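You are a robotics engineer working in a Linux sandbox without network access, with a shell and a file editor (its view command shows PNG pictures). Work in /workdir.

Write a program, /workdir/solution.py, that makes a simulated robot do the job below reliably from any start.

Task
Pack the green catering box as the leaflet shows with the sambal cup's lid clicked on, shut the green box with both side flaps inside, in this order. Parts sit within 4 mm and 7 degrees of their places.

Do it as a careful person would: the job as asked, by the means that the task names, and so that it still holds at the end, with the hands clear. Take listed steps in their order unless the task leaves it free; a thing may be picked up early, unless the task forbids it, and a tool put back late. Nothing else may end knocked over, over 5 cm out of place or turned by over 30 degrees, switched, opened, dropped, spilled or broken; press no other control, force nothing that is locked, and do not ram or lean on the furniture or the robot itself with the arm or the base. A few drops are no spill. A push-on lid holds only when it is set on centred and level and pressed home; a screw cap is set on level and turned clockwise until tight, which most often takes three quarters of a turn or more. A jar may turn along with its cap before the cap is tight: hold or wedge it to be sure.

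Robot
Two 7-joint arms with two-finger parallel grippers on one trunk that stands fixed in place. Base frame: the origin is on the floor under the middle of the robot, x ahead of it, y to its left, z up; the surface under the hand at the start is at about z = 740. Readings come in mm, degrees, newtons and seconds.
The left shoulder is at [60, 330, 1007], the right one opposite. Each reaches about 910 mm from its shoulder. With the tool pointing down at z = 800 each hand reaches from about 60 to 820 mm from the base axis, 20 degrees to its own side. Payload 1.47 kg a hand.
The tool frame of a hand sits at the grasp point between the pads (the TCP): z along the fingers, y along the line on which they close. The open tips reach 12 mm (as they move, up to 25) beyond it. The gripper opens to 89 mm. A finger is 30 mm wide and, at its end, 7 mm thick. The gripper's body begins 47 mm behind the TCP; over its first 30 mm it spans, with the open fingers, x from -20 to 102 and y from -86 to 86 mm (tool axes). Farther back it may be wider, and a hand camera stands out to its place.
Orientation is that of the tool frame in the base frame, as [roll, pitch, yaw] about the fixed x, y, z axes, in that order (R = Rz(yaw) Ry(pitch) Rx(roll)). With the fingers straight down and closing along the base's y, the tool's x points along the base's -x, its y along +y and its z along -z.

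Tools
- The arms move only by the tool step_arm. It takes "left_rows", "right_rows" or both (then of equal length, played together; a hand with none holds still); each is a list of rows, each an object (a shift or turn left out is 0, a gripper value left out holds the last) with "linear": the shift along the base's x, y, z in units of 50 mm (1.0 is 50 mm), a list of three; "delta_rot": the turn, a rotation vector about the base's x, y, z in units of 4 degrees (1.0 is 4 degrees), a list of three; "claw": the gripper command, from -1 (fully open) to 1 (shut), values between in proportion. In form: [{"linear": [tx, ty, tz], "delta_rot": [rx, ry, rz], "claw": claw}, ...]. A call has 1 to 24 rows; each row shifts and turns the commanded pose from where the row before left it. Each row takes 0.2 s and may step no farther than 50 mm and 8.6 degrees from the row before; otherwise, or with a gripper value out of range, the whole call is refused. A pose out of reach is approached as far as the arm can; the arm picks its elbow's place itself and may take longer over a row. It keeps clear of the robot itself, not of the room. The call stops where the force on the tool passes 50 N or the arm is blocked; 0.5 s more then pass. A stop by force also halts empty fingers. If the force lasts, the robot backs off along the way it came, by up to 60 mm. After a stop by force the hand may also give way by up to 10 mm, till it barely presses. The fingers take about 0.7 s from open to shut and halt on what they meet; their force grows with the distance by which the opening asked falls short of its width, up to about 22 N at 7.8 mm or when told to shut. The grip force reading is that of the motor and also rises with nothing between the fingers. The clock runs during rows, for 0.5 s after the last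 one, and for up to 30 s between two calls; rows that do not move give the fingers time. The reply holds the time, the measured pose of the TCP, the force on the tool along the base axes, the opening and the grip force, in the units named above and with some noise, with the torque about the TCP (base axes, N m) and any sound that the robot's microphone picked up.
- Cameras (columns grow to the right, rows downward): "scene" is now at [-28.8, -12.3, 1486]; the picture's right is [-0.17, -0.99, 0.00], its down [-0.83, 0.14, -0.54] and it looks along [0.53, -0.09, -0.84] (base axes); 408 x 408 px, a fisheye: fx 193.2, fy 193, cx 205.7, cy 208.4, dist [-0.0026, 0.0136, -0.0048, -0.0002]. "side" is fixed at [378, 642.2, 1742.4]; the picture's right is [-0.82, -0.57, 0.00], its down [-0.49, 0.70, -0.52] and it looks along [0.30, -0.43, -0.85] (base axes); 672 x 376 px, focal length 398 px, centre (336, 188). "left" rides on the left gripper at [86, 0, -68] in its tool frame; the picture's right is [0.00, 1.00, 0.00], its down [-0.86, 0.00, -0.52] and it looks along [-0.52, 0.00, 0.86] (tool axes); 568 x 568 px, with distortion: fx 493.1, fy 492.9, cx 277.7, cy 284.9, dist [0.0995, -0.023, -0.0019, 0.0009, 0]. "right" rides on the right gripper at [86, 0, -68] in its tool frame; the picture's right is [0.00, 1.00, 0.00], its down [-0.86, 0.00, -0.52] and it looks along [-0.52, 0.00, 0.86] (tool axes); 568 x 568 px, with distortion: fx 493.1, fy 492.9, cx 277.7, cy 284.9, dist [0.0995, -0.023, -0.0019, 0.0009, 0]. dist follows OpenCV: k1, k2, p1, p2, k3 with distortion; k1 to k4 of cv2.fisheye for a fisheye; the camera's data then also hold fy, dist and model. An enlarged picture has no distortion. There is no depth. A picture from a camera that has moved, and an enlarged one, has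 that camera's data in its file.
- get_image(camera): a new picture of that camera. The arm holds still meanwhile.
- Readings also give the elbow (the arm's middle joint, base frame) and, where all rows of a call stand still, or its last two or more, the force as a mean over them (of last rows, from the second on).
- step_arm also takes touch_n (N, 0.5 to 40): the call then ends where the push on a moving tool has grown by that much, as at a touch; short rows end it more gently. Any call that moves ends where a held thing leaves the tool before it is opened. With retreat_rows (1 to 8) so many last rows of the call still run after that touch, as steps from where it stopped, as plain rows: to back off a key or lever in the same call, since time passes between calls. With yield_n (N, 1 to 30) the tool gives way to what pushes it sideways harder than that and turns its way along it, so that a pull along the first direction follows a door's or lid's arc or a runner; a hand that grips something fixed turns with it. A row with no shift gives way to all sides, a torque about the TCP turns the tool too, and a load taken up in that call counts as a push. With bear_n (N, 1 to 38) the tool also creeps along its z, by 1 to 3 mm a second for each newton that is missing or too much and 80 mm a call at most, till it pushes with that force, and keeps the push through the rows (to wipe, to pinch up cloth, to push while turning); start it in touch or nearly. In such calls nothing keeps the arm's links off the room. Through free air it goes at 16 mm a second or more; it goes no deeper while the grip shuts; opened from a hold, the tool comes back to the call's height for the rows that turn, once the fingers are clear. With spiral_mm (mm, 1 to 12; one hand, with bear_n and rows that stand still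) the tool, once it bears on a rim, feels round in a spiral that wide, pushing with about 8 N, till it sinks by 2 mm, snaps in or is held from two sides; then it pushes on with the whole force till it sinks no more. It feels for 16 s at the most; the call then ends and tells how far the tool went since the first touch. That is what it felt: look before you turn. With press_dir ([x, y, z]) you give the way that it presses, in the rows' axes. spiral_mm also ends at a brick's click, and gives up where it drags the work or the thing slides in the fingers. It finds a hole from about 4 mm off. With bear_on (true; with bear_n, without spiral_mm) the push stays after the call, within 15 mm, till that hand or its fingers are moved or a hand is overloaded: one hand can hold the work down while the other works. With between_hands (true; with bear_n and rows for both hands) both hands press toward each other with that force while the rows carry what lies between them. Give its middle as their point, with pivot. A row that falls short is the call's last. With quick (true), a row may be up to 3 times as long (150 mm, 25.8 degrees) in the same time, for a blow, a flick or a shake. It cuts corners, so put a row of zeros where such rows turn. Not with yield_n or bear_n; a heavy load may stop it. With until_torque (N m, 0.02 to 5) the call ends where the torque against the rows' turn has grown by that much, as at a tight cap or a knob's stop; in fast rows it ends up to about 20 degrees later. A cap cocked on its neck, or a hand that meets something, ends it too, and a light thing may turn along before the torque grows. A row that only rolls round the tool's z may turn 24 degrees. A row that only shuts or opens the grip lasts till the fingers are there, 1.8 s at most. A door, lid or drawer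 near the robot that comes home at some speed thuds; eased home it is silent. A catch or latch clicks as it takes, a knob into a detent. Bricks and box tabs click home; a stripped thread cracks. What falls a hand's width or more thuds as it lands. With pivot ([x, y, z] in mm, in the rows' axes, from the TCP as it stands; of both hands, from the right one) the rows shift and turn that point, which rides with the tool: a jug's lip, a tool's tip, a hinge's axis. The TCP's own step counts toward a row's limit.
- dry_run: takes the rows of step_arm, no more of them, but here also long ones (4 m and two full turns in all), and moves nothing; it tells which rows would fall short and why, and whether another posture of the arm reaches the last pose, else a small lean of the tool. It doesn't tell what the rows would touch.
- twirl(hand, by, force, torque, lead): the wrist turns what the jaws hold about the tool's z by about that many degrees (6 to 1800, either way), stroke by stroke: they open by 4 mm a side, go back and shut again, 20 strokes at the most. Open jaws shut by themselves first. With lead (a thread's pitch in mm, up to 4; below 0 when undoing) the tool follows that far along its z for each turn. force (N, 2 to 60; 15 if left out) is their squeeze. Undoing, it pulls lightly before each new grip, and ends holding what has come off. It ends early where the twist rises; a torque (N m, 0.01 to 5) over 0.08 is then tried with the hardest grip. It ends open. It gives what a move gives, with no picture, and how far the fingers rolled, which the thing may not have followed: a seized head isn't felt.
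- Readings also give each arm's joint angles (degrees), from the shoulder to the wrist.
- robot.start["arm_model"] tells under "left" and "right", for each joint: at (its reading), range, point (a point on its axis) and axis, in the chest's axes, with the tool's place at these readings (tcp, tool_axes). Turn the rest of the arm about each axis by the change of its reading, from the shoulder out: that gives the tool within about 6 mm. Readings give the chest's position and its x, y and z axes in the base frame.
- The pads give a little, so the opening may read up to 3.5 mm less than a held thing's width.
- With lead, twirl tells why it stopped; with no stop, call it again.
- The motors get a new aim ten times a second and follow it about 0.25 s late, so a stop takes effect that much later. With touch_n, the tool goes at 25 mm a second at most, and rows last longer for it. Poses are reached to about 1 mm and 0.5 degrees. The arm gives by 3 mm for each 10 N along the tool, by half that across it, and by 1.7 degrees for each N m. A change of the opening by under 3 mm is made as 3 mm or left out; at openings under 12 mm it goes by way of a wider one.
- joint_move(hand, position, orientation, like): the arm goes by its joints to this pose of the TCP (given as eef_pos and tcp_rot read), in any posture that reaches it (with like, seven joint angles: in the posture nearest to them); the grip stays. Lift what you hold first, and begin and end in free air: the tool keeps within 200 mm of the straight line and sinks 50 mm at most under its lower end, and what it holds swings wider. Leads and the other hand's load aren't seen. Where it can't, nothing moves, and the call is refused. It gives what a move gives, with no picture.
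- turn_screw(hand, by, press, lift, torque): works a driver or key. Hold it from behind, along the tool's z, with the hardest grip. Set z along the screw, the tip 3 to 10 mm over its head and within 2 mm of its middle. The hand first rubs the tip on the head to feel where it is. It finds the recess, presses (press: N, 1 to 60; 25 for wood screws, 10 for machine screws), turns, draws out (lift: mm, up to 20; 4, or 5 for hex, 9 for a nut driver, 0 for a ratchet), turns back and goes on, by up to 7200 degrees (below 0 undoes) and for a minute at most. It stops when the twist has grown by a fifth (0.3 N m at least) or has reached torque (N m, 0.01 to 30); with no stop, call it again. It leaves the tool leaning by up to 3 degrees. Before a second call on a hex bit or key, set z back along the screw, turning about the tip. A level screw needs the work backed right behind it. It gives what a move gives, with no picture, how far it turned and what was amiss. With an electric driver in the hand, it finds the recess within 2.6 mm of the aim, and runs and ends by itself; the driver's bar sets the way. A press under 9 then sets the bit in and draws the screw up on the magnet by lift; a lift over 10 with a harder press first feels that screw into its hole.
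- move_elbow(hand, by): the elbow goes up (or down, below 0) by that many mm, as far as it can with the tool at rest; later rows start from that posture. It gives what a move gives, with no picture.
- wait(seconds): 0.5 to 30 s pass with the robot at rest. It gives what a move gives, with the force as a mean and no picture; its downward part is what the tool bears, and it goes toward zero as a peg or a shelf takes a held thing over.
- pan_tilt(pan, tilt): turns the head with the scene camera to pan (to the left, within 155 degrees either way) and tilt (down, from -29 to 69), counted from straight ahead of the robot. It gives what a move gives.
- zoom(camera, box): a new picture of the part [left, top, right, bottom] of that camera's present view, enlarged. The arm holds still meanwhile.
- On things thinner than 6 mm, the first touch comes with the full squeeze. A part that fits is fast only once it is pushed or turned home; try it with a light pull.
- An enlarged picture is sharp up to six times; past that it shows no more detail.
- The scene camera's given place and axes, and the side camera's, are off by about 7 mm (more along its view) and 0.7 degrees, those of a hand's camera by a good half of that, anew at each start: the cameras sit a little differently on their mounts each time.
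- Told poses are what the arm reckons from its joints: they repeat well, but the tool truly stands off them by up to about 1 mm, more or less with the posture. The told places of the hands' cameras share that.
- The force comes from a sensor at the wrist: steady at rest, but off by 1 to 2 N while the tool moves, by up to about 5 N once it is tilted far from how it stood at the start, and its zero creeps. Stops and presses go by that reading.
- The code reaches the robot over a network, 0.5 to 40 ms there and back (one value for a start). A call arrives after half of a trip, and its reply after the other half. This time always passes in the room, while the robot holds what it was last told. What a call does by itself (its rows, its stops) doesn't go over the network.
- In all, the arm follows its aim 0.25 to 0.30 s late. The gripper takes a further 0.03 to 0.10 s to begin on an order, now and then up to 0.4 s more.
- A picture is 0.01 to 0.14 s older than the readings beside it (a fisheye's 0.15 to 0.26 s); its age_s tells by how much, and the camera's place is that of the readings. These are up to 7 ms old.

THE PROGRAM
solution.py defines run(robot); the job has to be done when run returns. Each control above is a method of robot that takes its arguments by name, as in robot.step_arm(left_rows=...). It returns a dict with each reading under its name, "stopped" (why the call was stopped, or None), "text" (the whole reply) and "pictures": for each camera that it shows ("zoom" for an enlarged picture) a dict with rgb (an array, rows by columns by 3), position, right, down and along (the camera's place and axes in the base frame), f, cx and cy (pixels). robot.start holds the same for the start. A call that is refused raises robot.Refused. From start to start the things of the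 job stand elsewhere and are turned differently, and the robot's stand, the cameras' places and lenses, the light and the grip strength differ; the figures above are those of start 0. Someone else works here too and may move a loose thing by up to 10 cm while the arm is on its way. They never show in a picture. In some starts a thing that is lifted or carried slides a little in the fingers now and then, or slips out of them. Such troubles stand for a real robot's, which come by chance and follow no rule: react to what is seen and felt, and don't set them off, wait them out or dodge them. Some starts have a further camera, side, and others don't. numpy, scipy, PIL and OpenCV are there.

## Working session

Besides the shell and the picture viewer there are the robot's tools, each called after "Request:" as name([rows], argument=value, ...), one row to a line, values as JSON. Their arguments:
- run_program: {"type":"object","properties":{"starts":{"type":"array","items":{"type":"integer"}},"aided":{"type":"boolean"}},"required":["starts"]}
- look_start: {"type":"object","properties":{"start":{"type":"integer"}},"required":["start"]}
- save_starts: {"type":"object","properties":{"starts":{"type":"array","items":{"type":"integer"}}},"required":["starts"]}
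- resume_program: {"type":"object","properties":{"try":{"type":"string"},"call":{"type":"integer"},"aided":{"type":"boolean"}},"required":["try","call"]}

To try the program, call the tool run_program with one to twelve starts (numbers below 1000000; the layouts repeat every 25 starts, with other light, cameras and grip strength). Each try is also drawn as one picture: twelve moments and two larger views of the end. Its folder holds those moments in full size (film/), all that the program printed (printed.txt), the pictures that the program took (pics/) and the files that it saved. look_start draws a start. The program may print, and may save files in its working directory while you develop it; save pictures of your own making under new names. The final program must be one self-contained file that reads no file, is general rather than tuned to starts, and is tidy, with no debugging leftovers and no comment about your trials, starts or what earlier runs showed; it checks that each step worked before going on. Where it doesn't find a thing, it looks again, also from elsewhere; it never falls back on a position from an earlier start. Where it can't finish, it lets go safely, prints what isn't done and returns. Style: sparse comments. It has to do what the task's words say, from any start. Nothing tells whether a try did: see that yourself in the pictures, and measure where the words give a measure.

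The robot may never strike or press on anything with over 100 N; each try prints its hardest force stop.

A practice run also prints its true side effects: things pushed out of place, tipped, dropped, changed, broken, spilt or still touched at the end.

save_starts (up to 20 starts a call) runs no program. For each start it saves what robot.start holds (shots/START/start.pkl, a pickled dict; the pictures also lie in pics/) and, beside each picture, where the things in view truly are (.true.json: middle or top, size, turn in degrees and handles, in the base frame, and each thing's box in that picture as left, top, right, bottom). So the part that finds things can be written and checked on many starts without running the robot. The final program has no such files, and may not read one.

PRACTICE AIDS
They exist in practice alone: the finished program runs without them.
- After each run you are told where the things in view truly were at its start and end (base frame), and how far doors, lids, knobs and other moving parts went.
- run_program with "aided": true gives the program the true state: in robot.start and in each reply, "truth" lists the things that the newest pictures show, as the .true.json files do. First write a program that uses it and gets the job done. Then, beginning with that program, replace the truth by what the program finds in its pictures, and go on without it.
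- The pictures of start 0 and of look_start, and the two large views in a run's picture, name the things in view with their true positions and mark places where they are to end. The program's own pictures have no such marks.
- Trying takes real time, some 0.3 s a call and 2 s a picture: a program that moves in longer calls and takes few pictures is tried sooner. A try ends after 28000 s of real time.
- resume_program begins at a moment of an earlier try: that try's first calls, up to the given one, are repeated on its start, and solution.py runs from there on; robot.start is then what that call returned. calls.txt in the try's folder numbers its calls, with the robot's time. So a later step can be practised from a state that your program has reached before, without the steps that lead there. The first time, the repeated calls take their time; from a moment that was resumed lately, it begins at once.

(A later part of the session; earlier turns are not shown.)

```bash
cd /workdir && cat src/e_eyes.py src/f_plan.py
```

```text
# ---------------------------------------------------------------- finding the things

CELL = 3.0
GRID = np.stack(np.meshgrid(np.arange(255, 920, CELL), np.arange(-590, 600, CELL), indexing='ij'), -1)


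def form(name, pose, hinges):
    return [apply(pose, part) for part in (box_form(*hinges) if name == 'box' else FORMS[name])]


def plan_view(views, height, cover):
    """What each view shows of a level plane: the cells that it sees, and their colours."""
    points = np.c_[GRID.reshape(-1, 2), np.full(GRID.size // 2, height)]
    layers = []
    for view in views:
        pixels = view.project(points)
        cells = np.nonzero(view.framed(pixels))[0]
        cells = cells[~hidden(view.fingers() + cover, points[cells], view.camera[:3, 3])]
        if len(cells):
            layers.append((cells, view.colour(np.resize(pixels[cells], (len(cells) // 500 + 1, 500, 2))).reshape(-1, 3)[:len(cells)]))
    return layers


def candidates(name, layers, count):
    """Where a thing's colour fills its footprint but not the ground round it: (score, x, y, yaw)."""
    like, seen, light = np.zeros((3, *GRID.shape[:2]), np.float32)
    for cells, colours in layers:
        like.flat[cells] += likeness(name, colours)
        light.flat[cells] = np.minimum(colours[:, 1], np.where(seen.flat[cells], light.flat[cells], np.inf))
        seen.flat[cells] += 1
    like, seen = like / np.maximum(seen, 1), np.minimum(seen, 1)
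    if name == 'rice':  # it shares its hue with the steel dish, but is light from every side
        around = cv2.GaussianBlur(light, (0, 0), 30 / CELL) / (cv2.GaussianBlur(seen, (0, 0), 30 / CELL) + 1e-6)
        like *= np.clip((light / (around + 1e-6) - 1) / 0.12, 0, 1)
    half = np.array(SIZE[name][:2]) / 2
    span = CELL * np.arange(-(norm(half) + 25) // CELL, (norm(half) + 25) // CELL + 2)
    patch = np.stack(np.meshgrid(span, span, indexing='ij'), -1)

    def mean(mask):
        mask = (mask / mask.sum()).astype(np.float32)
        return cv2.filter2D(like, -1, mask, borderType=0) / np.maximum(cv2.filter2D(seen, -1, mask, borderType=0), 0.5)

    yaws = [0] if name in ROUND else np.arange(0, 180, 10)
    scores = []
    for yaw in yaws:
        beyond = norm(patch) - half[0] if name in ROUND else (np.abs(patch @ rz(yaw)[:2, :2]) - half).max(-1)
        scores.append(mean(beyond < -3) - mean((beyond > 5) & (beyond < 20)))
    best, turn = np.max(scores, 0), np.argmax(scores, 0)
    found = []
    while len(found) < count and best.max() > 0.1:
        cell = np.unravel_index(best.argmax(), best.shape)
        found.append((best[cell], *GRID[cell], yaws[turn[cell]]))
        best[norm(GRID - GRID[cell]) < max(25, 0.6 * half.min())] = 0
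    return found


# How far a fit may stray from its guess, along and about three axes.
UPRIGHT = (30, 30, 0.01, 0.01, 0.01, 20)
ANY_LEVEL = (30, 30, 2, 0.01, 0.01, 20)
NEARBY = (3, 3, 0.01, 0.01, 0.01, 1)
ANY_WAY = (10, 10, 6, 10, 10, 10)
BETWEEN_PADS = (6, 0.5, 3, 0.3, 5, 0.5)

Fit = collections.namedtuple('Fit', 'agreement shown pose hinges')


class Eyes:
    def __init__(self, rig, scene):
        self.rig, self.scene = rig, scene

    def snap(self, arm):
        return View(arm, self.rig.call('get_image', camera=arm.name)['pictures'][arm.name])

    def cover(self, name, view):
        load = carried(view.tool @ view.load.pose, view.load.shape) if view.load and view.load.name != name else []
        return view.fingers() + view.near + load + self.scene.blocks(name)

    def balance(self, views):
        for arm in self.rig.arms:
            pixels = np.concatenate([v.raw[:350:4, ::4].reshape(-1, 3) for v in views if v.arm is arm]) + 1
            arm.grey = (np.median(pixels / pixels[:, 1:2], 0) * np.median(pixels[:, 1])).astype(np.float32)

    def calibrate(self, views, sightings):
        """Finds how the cameras sit on the hands, from the fingers and from things seen from several sides."""
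        def camera(view, values):
            return nudged(view.tool @ view.arm.told_mount, values[3 - 3 * view.arm.side:])

        def pads(view):
            return lambda values: (camera(view, values), [apply(view.tool, part) for part in pad_form(view.width)])

        def placed(name, values):
            x, y, yaw = values[13 + 3 * list(sightings).index(name):][:3]
            return self.scene.at[name] @ shift(x, y) @ rz(yaw)

        def thing(view, name):
            return lambda values: (camera(view, values), form(name, placed(name, values), self.scene.hinges + (values[12], 0, 0)))

        terms = [(view, 'fingers', carried(view.tool, finger_blocks(view.width)[1::5]), pads(view)) for view in views]
        terms += [(view, name, self.cover(name, view), thing(view, name)) for name in sightings
                  for view in sightings[name] if view.framed(view.project(self.scene.at[name][:3, 3]), -60)]
        start = np.zeros(13 + 3 * len(sightings))
        for arm in self.rig.arms:
            offset = inv(arm.told_mount) @ arm.mount
            start[3 - 3 * arm.side:][:6] = *offset[:3, 3], *turn_between(np.eye(4), offset)
        if sightings:
            values = adjust(terms, start, [4, 4, 6, 0.7, 0.7, 0.7] * 2 + [3] + [4, 4, 2] * len(sightings), (10, 5, 3, 3))[0]
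        else:
            values = adjust(terms, start, [3, 3, 5, 0.3, 0.3, 0.3] * 2 + [1], (45, 30, 15, 6, 3, 3))[0]
        for arm in self.rig.arms:
            arm.mount = nudged(arm.told_mount, values[3 - 3 * arm.side:])
        self.scene.at.update({name: placed(name, values) for name in sightings})

    def fit(self, name, views, guess, spread=UPRIGHT, reaches=(12, 5, 3, 3), axes=np.eye(4)):
        """The pose near guess that suits the views best."""
        frame = shift(*(middle(name, guess) - axes[:3, 3])) @ axes

        def pose(values):
            return nudged(frame, values) @ inv(frame) @ guess

        def model(view, parts):
            return lambda values: (view.camera, [apply(pose(values), part) for part in parts])

        def box(view):
            return lambda values: (view.camera, form('box', pose(values), self.scene.hinges + values[6:]))

        terms = []
        for view in views:
            if not view.framed(view.project(guess[:3, 3]), -250):
                continue
            cover = self.cover(name, view)
            if name == 'liner':
                boxed = 'box' in self.scene.at and apart(guess, self.scene.at['box']) < 30
                terms += [(view, name, cover, model(view, [FORMS[name][0][1::2]] if boxed else FORMS[name])),
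                          (view, 'walls', cover + carried(guess, solid(name)[1:]),
                           model(view, wall_form(apply(inv(guess), view.camera[:3, 3]))))]
            else:
                terms.append((view, name, cover, box(view) if name == 'box' else model(view, FORMS[name])))
        spread = [*spread, 3, 5, 5] if name == 'box' else spread
        values, agreement, shown = adjust(terms, np.zeros(len(spread)), spread, reaches)
        return Fit(agreement, shown, pose(values), values[6:])

    def search(self, name, views):
        """Where the views show a thing most plainly."""
        fits = [Fit(0.0, 0.0, None, None)]
        layers = plan_view(views, TABLE + (55 if name == 'box' else 20), self.scene.blocks(name, *ORDER))
        for score, x, y, yaw in candidates(name, layers, 4):
            for turn in (0, 180) if name in ('box', 'liner', 'drumstick') else (-12, 12) if name == 'rice' else (0,):
                guess = shift(x, y, TABLE + 4 * (name in FOODS)) @ rz(yaw + turn)
                fit = self.fit(name, views, guess, reaches=(40, 25, 12, 5, 3) if name == 'box' else (16, 8, 4, 3))
                plain = min(1, score / (0.45 if name in ('box', 'liner') else 0.7)) * min(1, fit.shown / 0.6)
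                fits.append(fit._replace(agreement=fit.agreement * plain))
        return max(fits, key=lambda fit: fit.agreement)


# ---------------------------------------------------------------- planning

def raised(pose, height):
    return shift(z=height) @ pose


def hover(pose, grasp):
    """Where the tool carries a thing just before setting it down at pose."""
    return raised(pose, TABLE + HOVER - pose[2, 3]) @ grasp


def route(arm, start, goal, body, obstacles, box, margin=10.0):
    """Stops on a low, free way for the blocks that ride on the tool: straight, or round an end of the box."""
    def gap(pose):
        return clearance(carried(pose, body), obstacles, margin)

    def free(pose):
        return gap(pose) >= min(margin, first + 0.1 * apart(pose, start), last + 0.1 * apart(pose, goal))

    first, last = gap(start) - 2, max(gap(goal), 0) - 2
    sideways = [*apply(inv(box), [start[:3, 3], goal[:3, 3]])[:, 1], -30, 190]
    detours = [apply(box, [(x, y, 0) for y in ys])[:, :2] for x in (-320, -250, -190, 190, 250, 320)
               for count in (1, 2) for ys in itertools.permutations(sideways, count)]
    ways = [(0, None, np.zeros((0, 2)), ())]
    for height in {max(start[2, 3], goal[2, 3], TABLE + h) for h in (0, 135, 180, 240, 300)}:
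        climb = 8 * (height - min(start[2, 3], goal[2, 3]))
        ways.append((climb + apart(start, goal), height, np.zeros((0, 2)), ()))
        for points, shares in itertools.product(detours, ((0.4, 0.8), (0, 1), (0, 0), (1, 1))):
            length = norm(np.diff([start[:2, 3], *points, goal[:2, 3]], axis=0)).sum()
            ways.append((climb + length + 40 * len(points), height, points, shares[:len(points)]))
    for _, height, points, shares in sorted(ways, key=lambda way: way[0]):
        stops = [goal]
        if height:
            up, over = (raised(pose, height - pose[2, 3]) for pose in (start, goal))
            between = arm.glide(up, over, (0, *shares, 1))
            between[1:-1, :2, 3] = points
            stops = [q for p, q in zip([start, *between], [*between, goal]) if not np.allclose(p, q, atol=0.01)] or stops
        if all(map(free, stops)):
            poses = arm.path([start, *stops], 20, 8)[1:]
            if all(free(poses[k]) for k in np.argsort(np.arange(len(poses)) % 5)) and arm.solve(poses)[1].all():
                return stops
    return None


def can_swing(arm, goal, obstacles, margin=25.0):
    """Whether the empty hand stays in free air if the joints turn straight to their angles at goal."""
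    poses, points, _ = arm.forward(np.linspace(arm.read('joint angles'), arm.solve(goal)[0][0], 25))
    room, way = arm.off_wall(poses, points), poses[:, :3, 3]
    direct = norm(way - np.linspace(way[0], way[-1], len(way))).max() < 170 and way[:, 2].min() > way[[0, -1], 2].min() - 35
    return direct and room.min() >= min(room[0], 0) - 1 and all(
        clearance(carried(pose, hand_blocks(arm.width)), obstacles, margin) >= margin for pose in poses[::-1])


def room_for_hand(pose, width, obstacles):
    """The least gap that the hand leaves on its way down to pose."""
    return min(clearance(carried(raised(pose, h), hand_blocks(width)), obstacles, 10) for h in (0, 25, HOVER))


def strain(arm, poses):
    """How awkward it is for an arm to come down to each pose; infinite where it cannot."""
    flat = poses.reshape(-1, 4, 4)
    joints, free = arm.solve(np.vstack([flat, raised(flat, HOVER)]))
    cost = np.maximum(np.abs(joints[:, 6]) - 60, 0) / 6 + np.maximum(55 - joints[:, 3], 0)
    cost += np.maximum(30 - joints[:, 5], 0) + np.maximum(-arm.side * np.tile(flat[:, 1, 3], 2), 0) / 10
    return np.where(free, cost, np.inf).reshape(2, *poses.shape[:-2]).max(0)


Transfer = collections.namedtuple('Transfer', 'cost arm turn grasp')


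def transfers(arms, scene, name, goal, leeway=0.0, enough=4):
    """Ways to take a thing to goal in one go, the best first.

    The tool takes it at scene.at[name] @ turn @ grasp and leaves it at goal @ drop @ grasp."""
    grip, (poses, dislike) = GRIP[name], grasps(name)
    picks, places = scene.at[name] @ alike(name)[:, None] @ poses, goal @ shift(*grip.drop) @ poses
    here = there = scene.obstacles(name)
    if name == 'box':
        here, there = here + carried(scene.at[name], lid_blocks(scene)), there + carried(goal, lid_blocks(scene))
    if name not in FOODS:
        here = here + scene.dishes()
    options = []
    for arm in arms:
        other = carried(arm.other.rest, hand_blocks(OPEN))
        cost = dislike + strain(arm, places)
        for k in np.nonzero(np.isfinite(cost))[0]:
            gap = room_for_hand(places[k], grip.release, there + other)
            cost[k] += np.inf if gap < -2 - leeway else 5 * max(3 - gap, 0)
        useful = np.nonzero(np.isfinite(cost))[0]
        if len(useful):
            total = cost[useful] + strain(arm, picks[:, useful])
            options += [(total[t, k], arm, t, useful[k], other) for t, k in zip(*np.nonzero(np.isfinite(total)))]
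    found = []
    for cost, arm, t, k, other in sorted(options, key=lambda option: option[0]):
        if sum(way.cost <= cost for way in found) >= enough:
            break
        gap = room_for_hand(picks[t, k], grip.approach, here + other)
        if gap > -leeway:
            found.append(Transfer(cost + 4 * max(8 - gap, 0), arm, alike(name)[t], poses[k]))
    return sorted(found, key=lambda way: way.cost)


def best_transfer(arms, scene, name, goal, leeway=0.0):
    """The best transfer for which there is a free way, if any."""
    for way in transfers(arms, scene, name, goal, leeway)[:6]:
        hold = way.turn @ way.grasp
        body = hand_blocks(GRIP[name].width) + carried(inv(way.grasp), scene.shape(name))
        obstacles = scene.obstacles(name) + carried(way.arm.other.rest, hand_blocks(OPEN))
        if route(way.arm, hover(scene.at[name], hold), hover(goal, way.grasp), body, obstacles, scene.at['box']):
            return way
    return None


def lid_blocks(scene):
    return [scene.shape('box')[k] for k in (1, 4, 5, 8, 9)]


def can_shut(arms, box):
    stages = [(LID_AT_REST, 0, 3.5, 70), (LID_AT_REST, 0), (LID_AT_REST, FOLDED, 3.5, 20), (85, FOLDED)]
    return all(arm.solve([box @ fork(-arm.side, *stage) for stage in stages])[1].all() for arm in arms)


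def box_spots(arms, scene):
    """Poses for the box in which both arms can shut it, those with most room round it first."""
    others, spots = scene.blocks('box') + scene.dishes(), []
    grid = itertools.product(range(370, 540, 32), range(-140, 141, 35), range(-120, -59, 15))
    for pose in [scene.at['box']] + [shift(x, y, TABLE) @ rz(yaw) for x, y, yaw in grid]:
        body = [block((-108, 108), (-72, 72), (0, 57), pose), block((-150, 150), (72, 110), (0, 195), pose)]
        gap = clearance(body, others, 90)
        awry = abs(wrap(yaw_of(pose) + 90)) + 0.3 * abs(pose[1, 3]) + 0.2 * abs(pose[0, 3] - 450)
        if gap > 8 and abs(wrap(yaw_of(pose) + 90)) < 35:
            spots.append((awry - gap - 25 * (pose is scene.at['box']), pose))
    return (pose for _, pose in sorted(spots, key=lambda spot: spot[0]) if can_shut(arms, pose))


def side_spots(scene, name):
    """Free places on the table to set a thing down and take it anew, the nearest first."""
    others, spots = scene.blocks(name) + scene.dishes(name), []
    for x, y, yaw in itertools.product(range(360, 730, 60), range(-420, 421, 60), range(0, 360, 45)):
        pose = shift(x, y, TABLE) @ rz(yaw)
        gap = clearance(carried(pose, solid(name)[:1]), others, 60)
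        if gap > 25:
            spots.append((norm(pose[:2, 3] - scene.at[name][:2, 3]) - 4 * gap + abs(wrap(yaw - yaw_of(scene.at[name]))), pose))
    return [pose for _, pose in sorted(spots, key=lambda spot: spot[0])]


def hard_things(arms, scene, box):
    """How many things could not go straight into the box, if it stood at that pose."""
    future, count = scene.after('box', box), 0
    for name in ORDER:
        goal = future.target(name)
        count += not transfers(arms, future, name, goal, enough=1)
        future.at[name] = goal
        future.packed.append(name)
    return count
```

```bash
cd /workdir && cat src/g_job.py dev/wrap.py dev/res.py dev/env.py dev/ed.py dev.sh mk.sh
```

```text
# ---------------------------------------------------------------- the job

SEEN = 0.5
TRIES = 5


class Job:
    def __init__(self, robot):
        self.rig, self.scene = Rig(robot), Scene()
        self.arms, self.eyes = self.rig.arms, Eyes(self.rig, self.scene)
        self.overview, self.done = [], []

    # ------------------------------------------------------------ getting about

    def obstacles(self, arm):
        return self.scene.obstacles() + carried(arm.other.pose, hand_blocks(OPEN) + arm.other.burden)

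    def travel(self, arm, *goals, alone=True):
        """Goes to the first of the goals that can be reached: with a load low and level, without one by the joints."""
        if alone:
            self.park(arm.other)
        obstacles, body = self.obstacles(arm), hand_blocks(arm.width) + arm.burden
        for goal in np.array(goals)[arm.solve(goals)[1]][:6]:
            if not arm.load and can_swing(arm, goal, obstacles):
                return self.check(arm, arm.swing(goal))
            stops = route(arm, arm.pose, goal, body, obstacles, self.scene.at.get('box', shift(450)))
            if stops and arm.load:
                return self.step(arm, *stops, step=28)
            while stops:
                k = next((k for k in reversed(range(len(stops))) if can_swing(arm, stops[k], obstacles)), None)
                self.check(arm, arm.move(stops[0]) if k is None else arm.swing(stops[k]))
                stops = stops[(k or 0) + 1:]
            if stops is not None:
                return None
        raise Trouble(f'the {arm.name} hand has no free way')

    def check(self, arm, stopped):
        if stopped and arm.load and 'left the tool' in stopped:
            self.lose(arm)
        if stopped:
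            raise Trouble(stopped)

    def step(self, arm, *stops, **options):
        self.check(arm, arm.move(*stops, **options))

    def settle(self, arm, goal):
        for _ in range(2):
            if apart(arm.pose, goal) > 0.4:
                self.step(arm, goal)

    def park(self, arm):
        if apart(arm.pose, arm.rest) > 20:
            self.travel(arm, arm.rest, alone=False)

    def back_off(self, arm):
        height = TABLE + HOVER + 45 - arm.pose[2, 3]
        if height > 5:
            self.step(arm, raised(arm.pose, height), step=20)

    # ------------------------------------------------------------ looking

    def look(self, arm, point, distance=300, slant=0, turn=0):
        """A picture of a point from about that side."""
        tries = itertools.product((0, 50, 110), (0, 8, -8, 16, 26), (0, 25, -25, 50, -50, 80, -80))
        poses = [viewpoint(point, distance + d, arm.azimuth(point) + turn + t, slant + s)
                 for d, s, t in sorted(tries, key=lambda k: k[0] / 4 + 2 * abs(k[1]) + abs(k[2]) / 3)]
        obstacles = self.scene.obstacles()
        self.travel(arm, *[pose for pose in poses if clearance(carried(pose, hand_blocks(OPEN)), obstacles, 40) > 30])
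        if arm.width < OPEN - 5:
            arm.grip(OPEN)
        return self.eyes.snap(arm)

    def survey(self):
        left, right = self.arms
        views = self.overview = []
        stations = [(arm, viewpoint([x, arm.side * y, TABLE], 500, 0, slant))
                    for x, y, slant in ((420, 250, 0), (590, 280, 12), (690, 280, 3)) for arm in self.arms]
        for arm, pose in stations + [(left, viewpoint([450, 0, TABLE], 500, -30)), (right, viewpoint([720, 0, TABLE], 480, 25, 5))]:
            if len(views) >= len(stations):
                self.check(arm.other, arm.other.swing(arm.other.rest))
            self.check(arm, arm.swing(pose))
            views.append(self.eyes.snap(arm))
        self.eyes.balance(views)
        self.eyes.calibrate(views[:4], {})
        for _ in range(2):
            for name in THINGS:
                if name not in self.scene.at:
                    self.accept(name, self.eyes.search(name, views), 0.6)
            self.eyes.calibrate(views[:4], {name: views for name in self.scene.at if name != 'rice'})
        for name in THINGS:
            if name not in self.scene.at:
                self.hunt(name, np.array([560, 0, TABLE]))
        self.rig.wall = min(NEAREST_WALL, *(pose[1, 3] - 110 for pose in self.scene.at.values()))

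    def free_arm(self, point):
        """The empty hand that is best placed to look at a point."""
        return min(self.arms, key=lambda arm: 1e4 * bool(arm.load) - arm.side * point[1] + 0.15 * norm(arm.pose[:3, 3] - point))

    def hunt(self, name, around):
        """Looks for a thing from ever more places, beginning at around."""
        spots = [np.array([x, y, TABLE]) for x in (400, 570, 740) for y in range(-450, 451, 180)]
        spots.sort(key=lambda spot: norm(spot - around))
        views = []
        for spot, slant in [(around, 25), (around, 0)] + list(zip(spots, itertools.cycle((0, 25))))[:3]:
            try:
                views.append(self.look(self.free_arm(spot), [*spot[:2], TABLE], 420, slant))
            except Trouble:
                continue
            if len(views) > 1 and self.accept(name, self.eyes.search(name, views), 0.6):
                return
        raise Trouble(f'the {name} was not found')

    def accept(self, name, fit, enough=SEEN):
        if fit.agreement > enough:
            self.scene.move(name, fit.pose)
            if name == 'box':
                self.scene.hinges += fit.hinges
        return fit.agreement > enough

    def update(self, name, views, spread=UPRIGHT):
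        """Corrects the belief about a thing; False if the views do not show it there."""
        return self.accept(name, self.eyes.fit(name, views, self.scene.at[name], spread))

    def middle(self, name):
        return apply(self.scene.at[name], (0, 0, SIZE[name][2] / 2))

    def look_into_box(self):
        point = self.middle('box') - (20, 0, 0)
        arm = min(self.arms, key=lambda arm: 1e4 * bool(arm.load) + norm(arm.pose[:3, 3] - point))
        return [self.look(arm, point, 280, slant, turn * arm.side) for slant, turn in ((20, -25), (0, 30))]

    def inspect(self):
        """Takes stock of the box and of what is in it; returns what is not seen there."""
        views = self.look_into_box()
        if not self.update('box', views):
            self.hunt('box', self.middle('box'))
            views = self.look_into_box()
            self.update('box', views)
        shown = [name for name in self.scene.packed if name != 'cup' or 'cap' not in self.scene.packed]
        return [name for name in shown if not self.update(name, views, UPRIGHT if name == 'liner' else ANY_LEVEL)]

    # ------------------------------------------------------------ handling

    def take(self, name, way):
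        """Lifts a thing; False if it is no longer where the way was planned for."""
        arm, grip, hold = way.arm, GRIP[name], way.turn @ way.grasp
        before = self.scene.at[name]
        views = [self.look(arm, self.middle(name), 400 if name == 'box' else 300, 25 if tilt_of(hold) < 165 else 0)]
        if not self.update(name, views) or apart(before, self.scene.at[name]) > 10:
            return False
        arm.grip(grip.approach)
        self.travel(arm, hover(self.scene.at[name], hold))
        views.append(self.eyes.snap(arm))
        if name != 'box' and self.eyes.fit(name, views[1:], self.scene.at[name], ANY_LEVEL).agreement < 0.4:
            return False
        if not self.update(name, views, ANY_LEVEL if name in FOODS else UPRIGHT):
            return False
        goal = self.scene.at[name] @ hold
        self.step(arm, raised(goal, 45))
        self.step(arm, goal, step=10, touch_n=5)
        self.settle(arm, goal)
        arm.grip(grip.squeeze)
        self.rig.call('wait', seconds=0.5)
        if abs(arm.width - grip.width) > 3 or (name in ROUND and arm.read('finger_force') < 1.5):
            arm.grip(grip.approach)
            raise Trouble(f'the {name} is not between the fingers')
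        origin = self.scene.at.pop(name) @ way.turn
        arm.load = Load(name, inv(arm.pose) @ origin, self.scene.shape(name), origin)
        if name in self.scene.packed:
            self.scene.packed.remove(name)
        self.eyes.snap(arm)
        self.step(arm, hover(origin, way.grasp), step=20)
        return True

    def lose(self, arm):
        name, pose = arm.load.name, level(arm.pose @ arm.load.pose)
        self.scene.at[name], arm.load = raised(pose, TABLE - pose[2, 3]), None
        raise Trouble(f'the {name} slipped out of the fingers')

    def box_stands(self, watcher):
        """Whether the resting hand sees the box where it is believed to be."""
        view = self.eyes.snap(watcher)
        fit = self.eyes.fit('box', [view], self.scene.at['box'])
        if fit.agreement > SEEN and apart(fit.pose, self.scene.at['box']) < 8:
            return True
        self.accept('box', self.eyes.search('box', [view]))
        return False

    def put(self, arm, spot=None):
        """Sets the load down in its place, or else at a spot on the table."""
        name, grip = arm.load.name, GRIP[arm.load.name]

        def aim():
            return self.scene.target(name) @ shift(*grip.drop) if spot is None else raised(spot, 1)

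        above = hover(aim(), inv(arm.load.pose))
        aside = [shift(*(-d * unit(above[:3, 0] * (1, 1, 0)))) @ above for d in (40, 25)]
        self.travel(arm, *(aside if name == 'cap' and tilt_of(above) < 165 else ()), above)
        view = self.eyes.snap(arm)
        if spot is None and (name == 'liner' or not self.update(PLACE[name][0], [view], NEARBY)):
            if not self.box_stands(arm.other):
                raise Trouble('the box is not where it was')
        goal = aim() @ inv(arm.load.pose)
        self.step(arm, hover(aim(), inv(arm.load.pose)), raised(goal, 30))
        self.settle(arm, raised(goal, 30))
        stopped = arm.move(goal, step=10, touch_n=5)
        if stopped and ('left the tool' in stopped or arm.pose[2, 3] - goal[2, 3] > (8 if spot is None else 20)):
            self.check(arm, stopped)
        if name == 'cap' and spot is None:
            self.press(arm, 25)
        self.scene.at[name] = self.scene.target(name) if spot is None else spot
        self.scene.packed += [name] * (spot is None)
        arm.grip(grip.release if spot is None else grip.approach)
        arm.load = None
        self.step(arm, arm.pose @ shift(z=-12), raised(arm.pose @ shift(z=-12), HOVER - 12), step=20)

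    def press(self, arm, force):
        return self.rig.call('step_arm', **{f'{arm.name}_rows': [{}] * 8}, bear_n=force, press_dir=[0, 0, -1])

    def carry(self, name, spot=None):
        holder = next((arm for arm in self.arms if arm.load), None)
        while not holder:
            goal = self.scene.target(name) if spot is None else spot
            way = best_transfer(self.arms, self.scene, name, goal) or best_transfer(self.arms, self.scene, name, goal, 3)
            if not way:
                self.set_aside(name, goal)
            elif self.take(name, way):
                holder = way.arm
            else:
                raise Trouble(f'the {name} is not where it was')
        self.put(holder, spot)

    def set_aside(self, name, goal):
        """Puts a thing where it can be taken in a way that suits its goal."""
        for spot in side_spots(self.scene, name)[:60]:
            if best_transfer(self.arms, self.scene, name, spot) and best_transfer(self.arms, self.scene.after(name, spot), name, goal):
                return self.carry(name, spot)
        raise Trouble(f'the {name} is out of reach')

    def insist(self, name, action):
        """Repeats an action on a thing until it works, taking stock anew after each mishap."""
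        for attempt in range(TRIES):
            try:
                if attempt:
                    self.recover(name)
                return action()
            except Trouble as trouble:
                if attempt == TRIES - 1:
                    raise
                print(f'Trying again: {trouble}')

    def recover(self, name):
        for arm in self.arms:
            self.back_off(arm)
        for arm in self.arms:
            if arm.load:
                self.put(arm, arm.load.origin)
                if name != 'box':
                    self.inspect()
        if name not in self.scene.packed:
            self.hunt(name, self.middle(name))

    # ------------------------------------------------------------ the steps

    def set_box(self):
        """Stands the box where both hands can shut it."""
        choices = []
        for spot in itertools.islice(box_spots(self.arms, self.scene), 5):
            if spot is self.scene.at['box'] or transfers(self.arms, self.scene, 'box', spot, enough=1):
                choices.append((hard_things(self.arms, self.scene, spot), len(choices), spot))
                if not choices[-1][0]:
                    break
        if not choices:
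            raise Trouble('there is no room for the box')
        spot = min(choices)[2]
        if spot is not self.scene.at['box']:
            self.insist('box', lambda: self.carry('box', spot))
        first = self.free_arm(self.middle('box'))
        views = [self.look(arm, self.middle('box'), 380, 0, turn) for arm in (first, first.other) for turn in (-70, 0, 70)]
        if not self.update('box', views):
            raise Trouble('the box is not where it was set down')
        still = {name: self.overview for name in ('liner', 'cap', 'cup', 'tofu', 'drumstick')}
        self.eyes.calibrate(views + self.overview[:4], {'box': views, **still})

    def pack(self, name):
        if name not in self.scene.packed:
            self.carry(name)
        self.inspect()

    def shut(self):
        box, lid = self.scene.at['box'], self.scene.hinges[0]
        for arm, fold in zip(self.arms, self.scene.hinges[1:]):
            side = -arm.side
            arm.grip(25)
            self.travel(arm, box @ fork(side, lid, fold, 25, 70), alone=False)
            self.eyes.snap(arm)
            self.step(arm, box @ fork(side, lid, fold, 25), step=20, touch_n=4)
            arm.grip(3.5)
            self.rig.play({arm: np.array([arm.pose] + [box @ fork(side, lid, f) for f in np.linspace(fold, FOLDED, 15)])})
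            self.eyes.snap(arm)
        self.rig.right.grip(0)
        self.rig.play({arm: np.array([arm.pose] + [box @ fork(-arm.side, a, FOLDED) for a in np.linspace(lid, 48, 17)[1:]])
                       for arm in self.arms})
        for arm in self.arms:
            arm.grip(14)
        self.rig.play({arm: arm.path([arm.pose, arm.pose @ shift(z=-70)], 15) for arm in self.arms})
        self.scene.hinges[:] = 48, 92, 92
        for arm in self.arms:
            self.eyes.snap(arm)
        for arm in self.arms:
            self.park(arm)
        for arm in self.arms:
            self.eyes.snap(arm)
        arm = self.rig.right
        arm.grip(0)
        way = [box @ shift(*apply(lid_frame(a), (0, -125, 0))) @ pinch((0, 15.5, 0), 90, 0, 0) for a in np.linspace(70, 2, 18)]
        self.travel(arm, way[0])
        self.rig.play({arm: np.array([arm.pose] + way[1:])})
        self.press(arm, 4)
        self.scene.hinges[:] = 0, 97, 97
        self.back_off(arm)
        self.look_into_box()


def run(robot):
    job = Job(robot)
    try:
        job.survey()
        job.set_box()
        for name in ORDER:
            job.insist(name, lambda: job.pack(name))
        job.shut()
        for arm in job.arms:
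            job.park(arm)
    except Trouble as trouble:
        print('Not done:', trouble)


# ================= dev only
import pickle, time as _time, traceback
np.set_printoptions(precision=1, suppress=True, linewidth=200)
SHORT={'green catering box':'box','divided liner':'liner','paper rice parcel':'rice','fried drumstick':'drumstick','sambal cup':'cup','sambal cup lid':'cap','fried tofu':'tofu','fried tempeh':'tempeh','baby cucumber':'cucumber'}
TR={}; LOG=open('log.txt','w'); SHOTS=[]; J=[None]; NC=[0]; CTX=[]
def log(*a): print(f"[{NC[0]} {J[0].rig.state['time']:.0f}]",*a,file=LOG,flush=True)
def tpose(n):
    t=TR[n]; return shift(*t['centre'][:2],t['centre'][2]-t['size'][2]/2)@rz(t['yaw'])
def terr(n,P):
    if n not in TR or P is None: return ''
    T=tpose(n); per=360 if n in('box','liner','drumstick') else 180
    d=apply(P,(0,0,TR[n]['size'][2]/2))-TR[n]['centre']; d=d@level(P)[:3,:3]
    return f"err {d} "+('' if n in ROUND else f"{(yaw_of(P)-yaw_of(T)+per/2)%per-per/2:.1f}")
KNOWN={'stopped','text','time','chest position','chest axes','head pan, tilt','truth','arm_model','pictures'}|{h+'_'+k for h in('left','right') for k in('eef_pos','tcp_rot','contact_force','mean force','ft_torque','grip_width','finger_force','joint angles','elbow')}|{'taken'}|{h+" joints allow a turn about the tool's z of" for h in('left','right')}; SAID=set()
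def joints(): return ' '.join(a.name[0]+str(a.read('joint angles').round().astype(int).tolist()).replace(' ','') for a in J[0].arms)
_call=Rig.call
def call(self,tool,**k):
    r=_call(self,tool,**k); NC[0]+=1
    for t in r.get('truth') or []: TR[SHORT.get(t['name'],t['name'])]=t
    if r.get('stopped'): log('STOP',tool,r['stopped'][:200],joints())
    extra=set(r)-KNOWN
    lines=[l for l in r['text'].split('\n') if l and l.split(':')[0] not in KNOWN and not l.startswith('stopped')]
    for l in lines:
        key=''.join(c for c in l if not c.isdigit())[:40]
        if key not in SAID or 'sound' in l or 'hear' in l: SAID.add(key); log('TEXT',tool,l[:260])
    return r
Rig.call=call
_snap=Eyes.snap
def snap(self,arm):
    v=_snap(self,arm); v.index=len(SHOTS)
    pic=dict(v.picture); pic['rgb']=cv2.imencode('.png',np.asarray(pic['rgb']))[1]
    SHOTS.append(dict(hand=arm.name,pic=pic,width=arm.width,truth=dict(TR),at=dict(self.scene.at),load=arm.load and tuple(arm.load[:2]),near=v.near,hinges=self.scene.hinges.copy(),ctx=list(CTX),call=NC[0],mount=arm.mount,grey=arm.grey,packed=list(self.scene.packed)))
    if arm.load and arm.load.name in TR: log('  held',v.index,terr(arm.load.name,v.tool@arm.load.pose),'tilt',TR[arm.load.name].get('tilt'),arm.width,arm.read('finger_force'),'J3',arm.read('joint angles')[2])
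    return v
Eyes.snap=snap
_fit=Eyes.fit
def fit(self,name,views,guess,*a,**k):
    f=_fit(self,name,views,guess,*a,**k)
    if not CTX or CTX[-1]!='search': log('  fit',name,[v.index for v in views],f'{f.agreement:.2f} moved {apart(f.pose,guess):.1f}',terr(name,f.pose),self.scene.hinges+f.hinges if name=='box' else '')
    return f
Eyes.fit=fit
def traced(cls,fn,after=None,quiet=False):
    f=getattr(cls,fn)
    def g(self,*a,**k):
        CTX.append(fn); t=_time.process_time()
        if not quiet: log(fn,*[x if isinstance(x,str) else x.name for x in a if isinstance(x,(str,Arm))])
        try: r=f(self,*a,**k)
        except Trouble as e: log('TROUBLE in',fn,e); raise
        finally: CTX.pop()
        if after: after(self,r,*a)
        return r
    setattr(cls,fn,g)
traced(Eyes,'search',lambda s,r,n,v:log('  search',n,len(v),f'{r[0]:.2f}',terr(n,r.pose)),True)
traced(Eyes,'calibrate',lambda s,r,*a:log('  mounts',*[np.r_[(inv(m.told_mount)@m.mount)[:3,3],10*turn_between(m.told_mount,m.mount)] for m in s.rig.arms],terr('box',s.scene.at.get('box'))))
def desc(G): return f"{round(bearing(G[:3,1])+90)%360}/{np.degrees(np.arcsin(G[2,0])):.0f}"
traced(Job,'take',lambda s,r,n,w:log('  took',r,w.arm.name,desc(w.grasp),f'cost {w.cost:.0f} width {w.arm.width} force {w.arm.read("finger_force")}'))
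for fn in ('put','hunt','set_aside','set_box','shut','inspect'): traced(Job,fn)
def result(n):
    if n not in TR or 'box' not in TR: return '?'
    B=tpose('box'); want=Scene(); want.at['box']=B; want.at['liner']=want.target('liner'); want.at['cup']=want.target('cup'); W=want.target(n); per=360 if n in('liner','drumstick') else 180
    return f"{n[:4]}{apply(inv(W),TR[n]['centre'])-(0,0,TR[n]['size'][2]/2)}"+('' if n in ROUND else f"{(TR[n]['yaw']-yaw_of(B)+per/2)%per-per/2:.0f}")
def packed(s,r,n):
    log('  RESULT',result(n),joints()); pickle.dump(dict(wall=s.rig.wall,at=s.scene.at,trodden=s.scene.trodden,hinges=s.scene.hinges,packed=s.scene.packed,mounts=[(a.mount,a.told_mount,a.grey) for a in s.arms],start=START),open(f'state_{NC[0]}.pkl','wb'))
traced(Job,'pack',packed)
_grip=Arm.grip
def peek(arm,tag):
    n=arm.load.name; J[0].eyes.snap(arm)
    if n in TR and n!='box': log('  '+tag,result(n),'tilt',TR[n]['tilt'],'box',TR['box']['centre'],TR['box']['yaw'],result('liner'))
def grip(self,w):
    let=self.load and TR and CTX and CTX[-1]=='put'
    if let: peek(self,'BEFORE')
    r=_grip(self,w)
    if let: J[0].rig.call('wait',seconds=0.5); peek(self,'AFTER')
    if w<55 and w!=GRIP['box'].approach and w not in(18,44,40) and CTX and CTX[-1] in ('take',): log('  grip',w,self.width,self.read('finger_force'))
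    return r
Arm.grip=grip
_press=Job.press
def press(self,arm,f):
    z=arm.pose[:3,3]; r=_press(self,arm,f); log('  press',f,arm.pose[:3,3]-z,arm.read('contact_force'),arm.width,r.get('heard')); return r
Job.press=press
_lose=Job.lose
def lose(self,arm):
    n=arm.load.name; P=arm.pose@arm.load.pose; J[0].rig.call('wait',seconds=1); J[0].rig.call('get_image',camera='scene'); J[0].eyes.snap(arm)
    log('  SLIP',n,CTX,'from',arm.load.origin[:3,3],'at',P[:3,3],'lies',TR.get(n),'box',self.scene.at.get('box',np.eye(4))[:2,3]); return _lose(self,arm)
Job.lose=lose
_insist=Job.insist
def insist(self,name,action):
    try: return _insist(self,name,action)
    except Trouble as e:
        if name in('box','liner','cup') or any(a.load for a in self.arms): raise
        print('SKIP',name,e); self.scene.at.pop(name,None)
Job.insist=insist
_init=Job.__init__
def init(self,robot): _init(self,robot); J[0]=self
Job.__init__=init
_run=run
def run(robot):
    global START
    START={k:v for k,v in robot.start.items() if k!='pictures'}; START['pictures']={h:robot.start['pictures'][h] for h in ('left','right') if h in robot.start.get('pictures',{})}
    t=_time.process_time()
    try: _run(robot)
    except Exception: log(traceback.format_exc()); print(traceback.format_exc()[-300:])
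    pickle.dump(dict(shots=SHOTS,start=START),open('shots.pkl','wb'))
    print(f"t={J[0].rig.state['time']:.0f} cpu={_time.process_time()-t:.0f}",*([result(n) for n in ORDER] if TR else []))


class Proxy:
    def __init__(s,robot,start): s.robot,s.start=robot,start
    def __getattr__(s,k): return getattr(s.robot,k)
def resumed(robot,path):
    global START
    st=pickle.load(open(path,'rb')); START=st['start']; job=Job(Proxy(robot,START))
    job.rig.wall=st.get('wall',-500); job.scene.at.update(st['at']); job.scene.trodden[:]=st.get('trodden',[]); job.scene.packed[:]=st['packed']; job.scene.hinges[:]=st.get('hinges',(107,0,0))
    for a,(m,t,g) in zip(job.arms,st['mounts']): a.mount,a.told_mount,a.grey=m,t,g
    job.rig.call('wait',seconds=0.5)
    return job
def run(robot):
    job=resumed(robot,RESUME); t=_time.process_time()
    try: experiment(job)
    except Exception: log(traceback.format_exc()); print(traceback.format_exc()[-300:])
    pickle.dump(dict(shots=SHOTS,start=START),open('shots.pkl','wb'))
    print(f"t={J[0].rig.state['time']:.0f} cpu={_time.process_time()-t:.0f}")
def state(tag):
    r=J[0].rig.call('get_image',camera='scene')
    print(tag,joints(),*[a.read('contact_force') for a in J[0].arms],*[a.width for a in J[0].arms],*[f"{t['name']}:{t.get('now')}" for t in r.get('truth',[]) if 'now' in t])
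import sys,time; sys.path.insert(0,'/workdir/dev')
from dv import *
import os
exec(''.join(open(f'/workdir/src/{n}').read() for n in sorted(os.listdir('/workdir/src')) if n.endswith('.py')))
np.set_printoptions(precision=1, suppress=True, linewidth=200)
STARTS=(0,1,2,4,5,8,10,14,15,17,18)
class FakeRobot:
    def __init__(s,start): s.start=start
def setup(k):
    d=data(k); rig=Rig(FakeRobot(d['start'])); views={}
    for s in d['shots']:
        arm=getattr(rig,s['hand']); rig.state[arm.name+'_grip_width']=s['width']
        v=views[SHORT.get(s['tag'],s['tag']),s['hand'][0]]=View(arm,s['pic']); v.near=[]
    T={SHORT[n]:shift(*t['centre'][:2],t['foot_top_z'][0])@rz(t['yaw']) for n,t in d['truth'].items() if n in SHORT}
    return rig,views,T
def balance(rig,V):
    for a in rig.arms:
        px=np.concatenate([v.raw[:350:4,::4].reshape(-1,3) for key,v in V.items() if v.arm is a and key[0].startswith('sur')])+1
        a.grey=(np.median(px/px[:,1:2],0)*np.median(px[:,1])).astype(np.float32)
def draw(v,parts,im=None,z=1,col=(255,0,255),cover=(),common=False):
    if im is None: im=cv2.resize(((np.asarray(v.picture['rgb'])/255.)**0.8*255).astype(np.uint8),None,fx=z,fy=z,interpolation=cv2.INTER_CUBIC)
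    a,b,s,n=v.outline(parts,4 if z==1 else 2,common=common); P=np.vstack(parts); P=P[a]+s*(P[b]-P[a]); uv=v.project(P)[~hidden(list(cover),P,v.camera[:3,3])]
    for u in ((uv+0.5)*z-0.5).round().astype(int):
        if 0<=u[0]<im.shape[1] and 0<=u[1]<im.shape[0]: im[u[1]:u[1]+1+(z>2),u[0]:u[0]+1+(z>2)]=col
    return im
def crop(v,P,half,im,z):
    u=(v.project(P)*z).astype(int); h=half*z; im=np.pad(im,((h,h),(h,h),(0,0))); u=np.clip(u,0,568*z-1); return im[u[1]:u[1]+2*h,u[0]:u[0]+2*h]
def calibrated(k):
    rig,V,T=setup(k); balance(rig,V); f=f'/workdir/data/cal{k}.npy'
    if os.path.exists(f): x=np.load(f)
    else:
        sc=Scene(); sc.at=T; ft=[]; terms=[]
        for key,v in V.items():
            i=0 if v.arm is rig.left else 6
            def cam(x,v=v,i=i): return nudged(v.tool@v.arm.told_mount,x[i:i+6])
            terms.append((v,'box',v.fingers(),lambda x,cam=cam:(cam(x),[apply(T['box']@shift(x[12],x[13],0)@rz(x[14]),p) for p in box_form(105+x[15],[0,0])])))
            terms.append((v,'liner',v.fingers()+sc.blocks('liner'),lambda x,cam=cam:(cam(x),[apply(T['liner']@shift(x[16],x[17],0)@rz(x[18]),FORMS['liner'][0])])))
            if key[0].startswith('sur'): ft.append((v,'fingers',carried(v.tool,[finger_blocks(v.width)[i] for i in (1,6)]),lambda x,v=v,cam=cam:(cam(x),[apply(v.tool,p) for p in pad_form(v.width)])))
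        x,q,n=adjust(ft,np.zeros(12),[3,3,5,.3,.3,.3]*2,[45,30,15,6,3,3])
        x,q,n=adjust(terms+ft,np.r_[x,np.zeros(7)],[5,5,8,1,1,1]*2+[3,3,1,2]+[3,3,1],[10,6,3,3]); np.save(f,x)
    rig.left.mount=nudged(rig.left.told_mount,x[:6]); rig.right.mount=nudged(rig.right.told_mount,x[6:12])
    return rig,V,T
SH={v:k for k,v in SHORT.items()}
def load(run):
    import glob,pickle
    d=pickle.load(open(glob.glob(f'/workdir/runs/*{run}/shots.pkl')[-1] if '_' in run else sorted(glob.glob(f'/workdir/runs/*_start{run}/shots.pkl'))[-1],'rb'))
    rig=Rig(FakeRobot(d['start'])); V=[]
    for s in d['shots']:
        arm=getattr(rig,s['hand']); rig.state[arm.name+'_grip_width']=s['width']; arm.load=s['load'] and Load(s['load'][0],s['load'][1],Scene().shape(s['load'][0]),None); s['pic']['rgb']=cv2.imdecode(s['pic']['rgb'],1)
        v=View(arm,s['pic']); v.near=s.get('near',[]); v.s=s; v.index=len(V); arm.mount=s['mount']; arm.grey=s['grey']; V.append(v)
        v.T={n:shift(*t['centre'][:2],t['foot_top_z'][0])@rz(t['yaw']) for n,t in s['truth'].items() if n in SH}
    return rig,V
def bright(v,z=1,g=0.6): return cv2.resize(((np.asarray(v.picture['rgb'])/255.)**g*255).astype(np.uint8),None,fx=z,fy=z,interpolation=cv2.INTER_CUBIC)
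def sub(path,old,new):
    path='/workdir/'+path; s=open(path).read(); assert s.count(old)==1,(path,old,s.count(old)); open(path,'w').write(s.replace(old,new))
def between(path,a,b,new):
    path='/workdir/'+path; s=open(path).read(); i=s.index(a); j=s.index(b,i) if b else len(s); open(path,'w').write(s[:i]+new+s[j:])
#!/bin/bash
cd /workdir; cat src/*.py dev/wrap.py "$@" > solution.py; python3 -m py_compile solution.py
#!/bin/bash
cd /workdir; cat "$@" > solution.py; python3 -m py_compile solution.py
```

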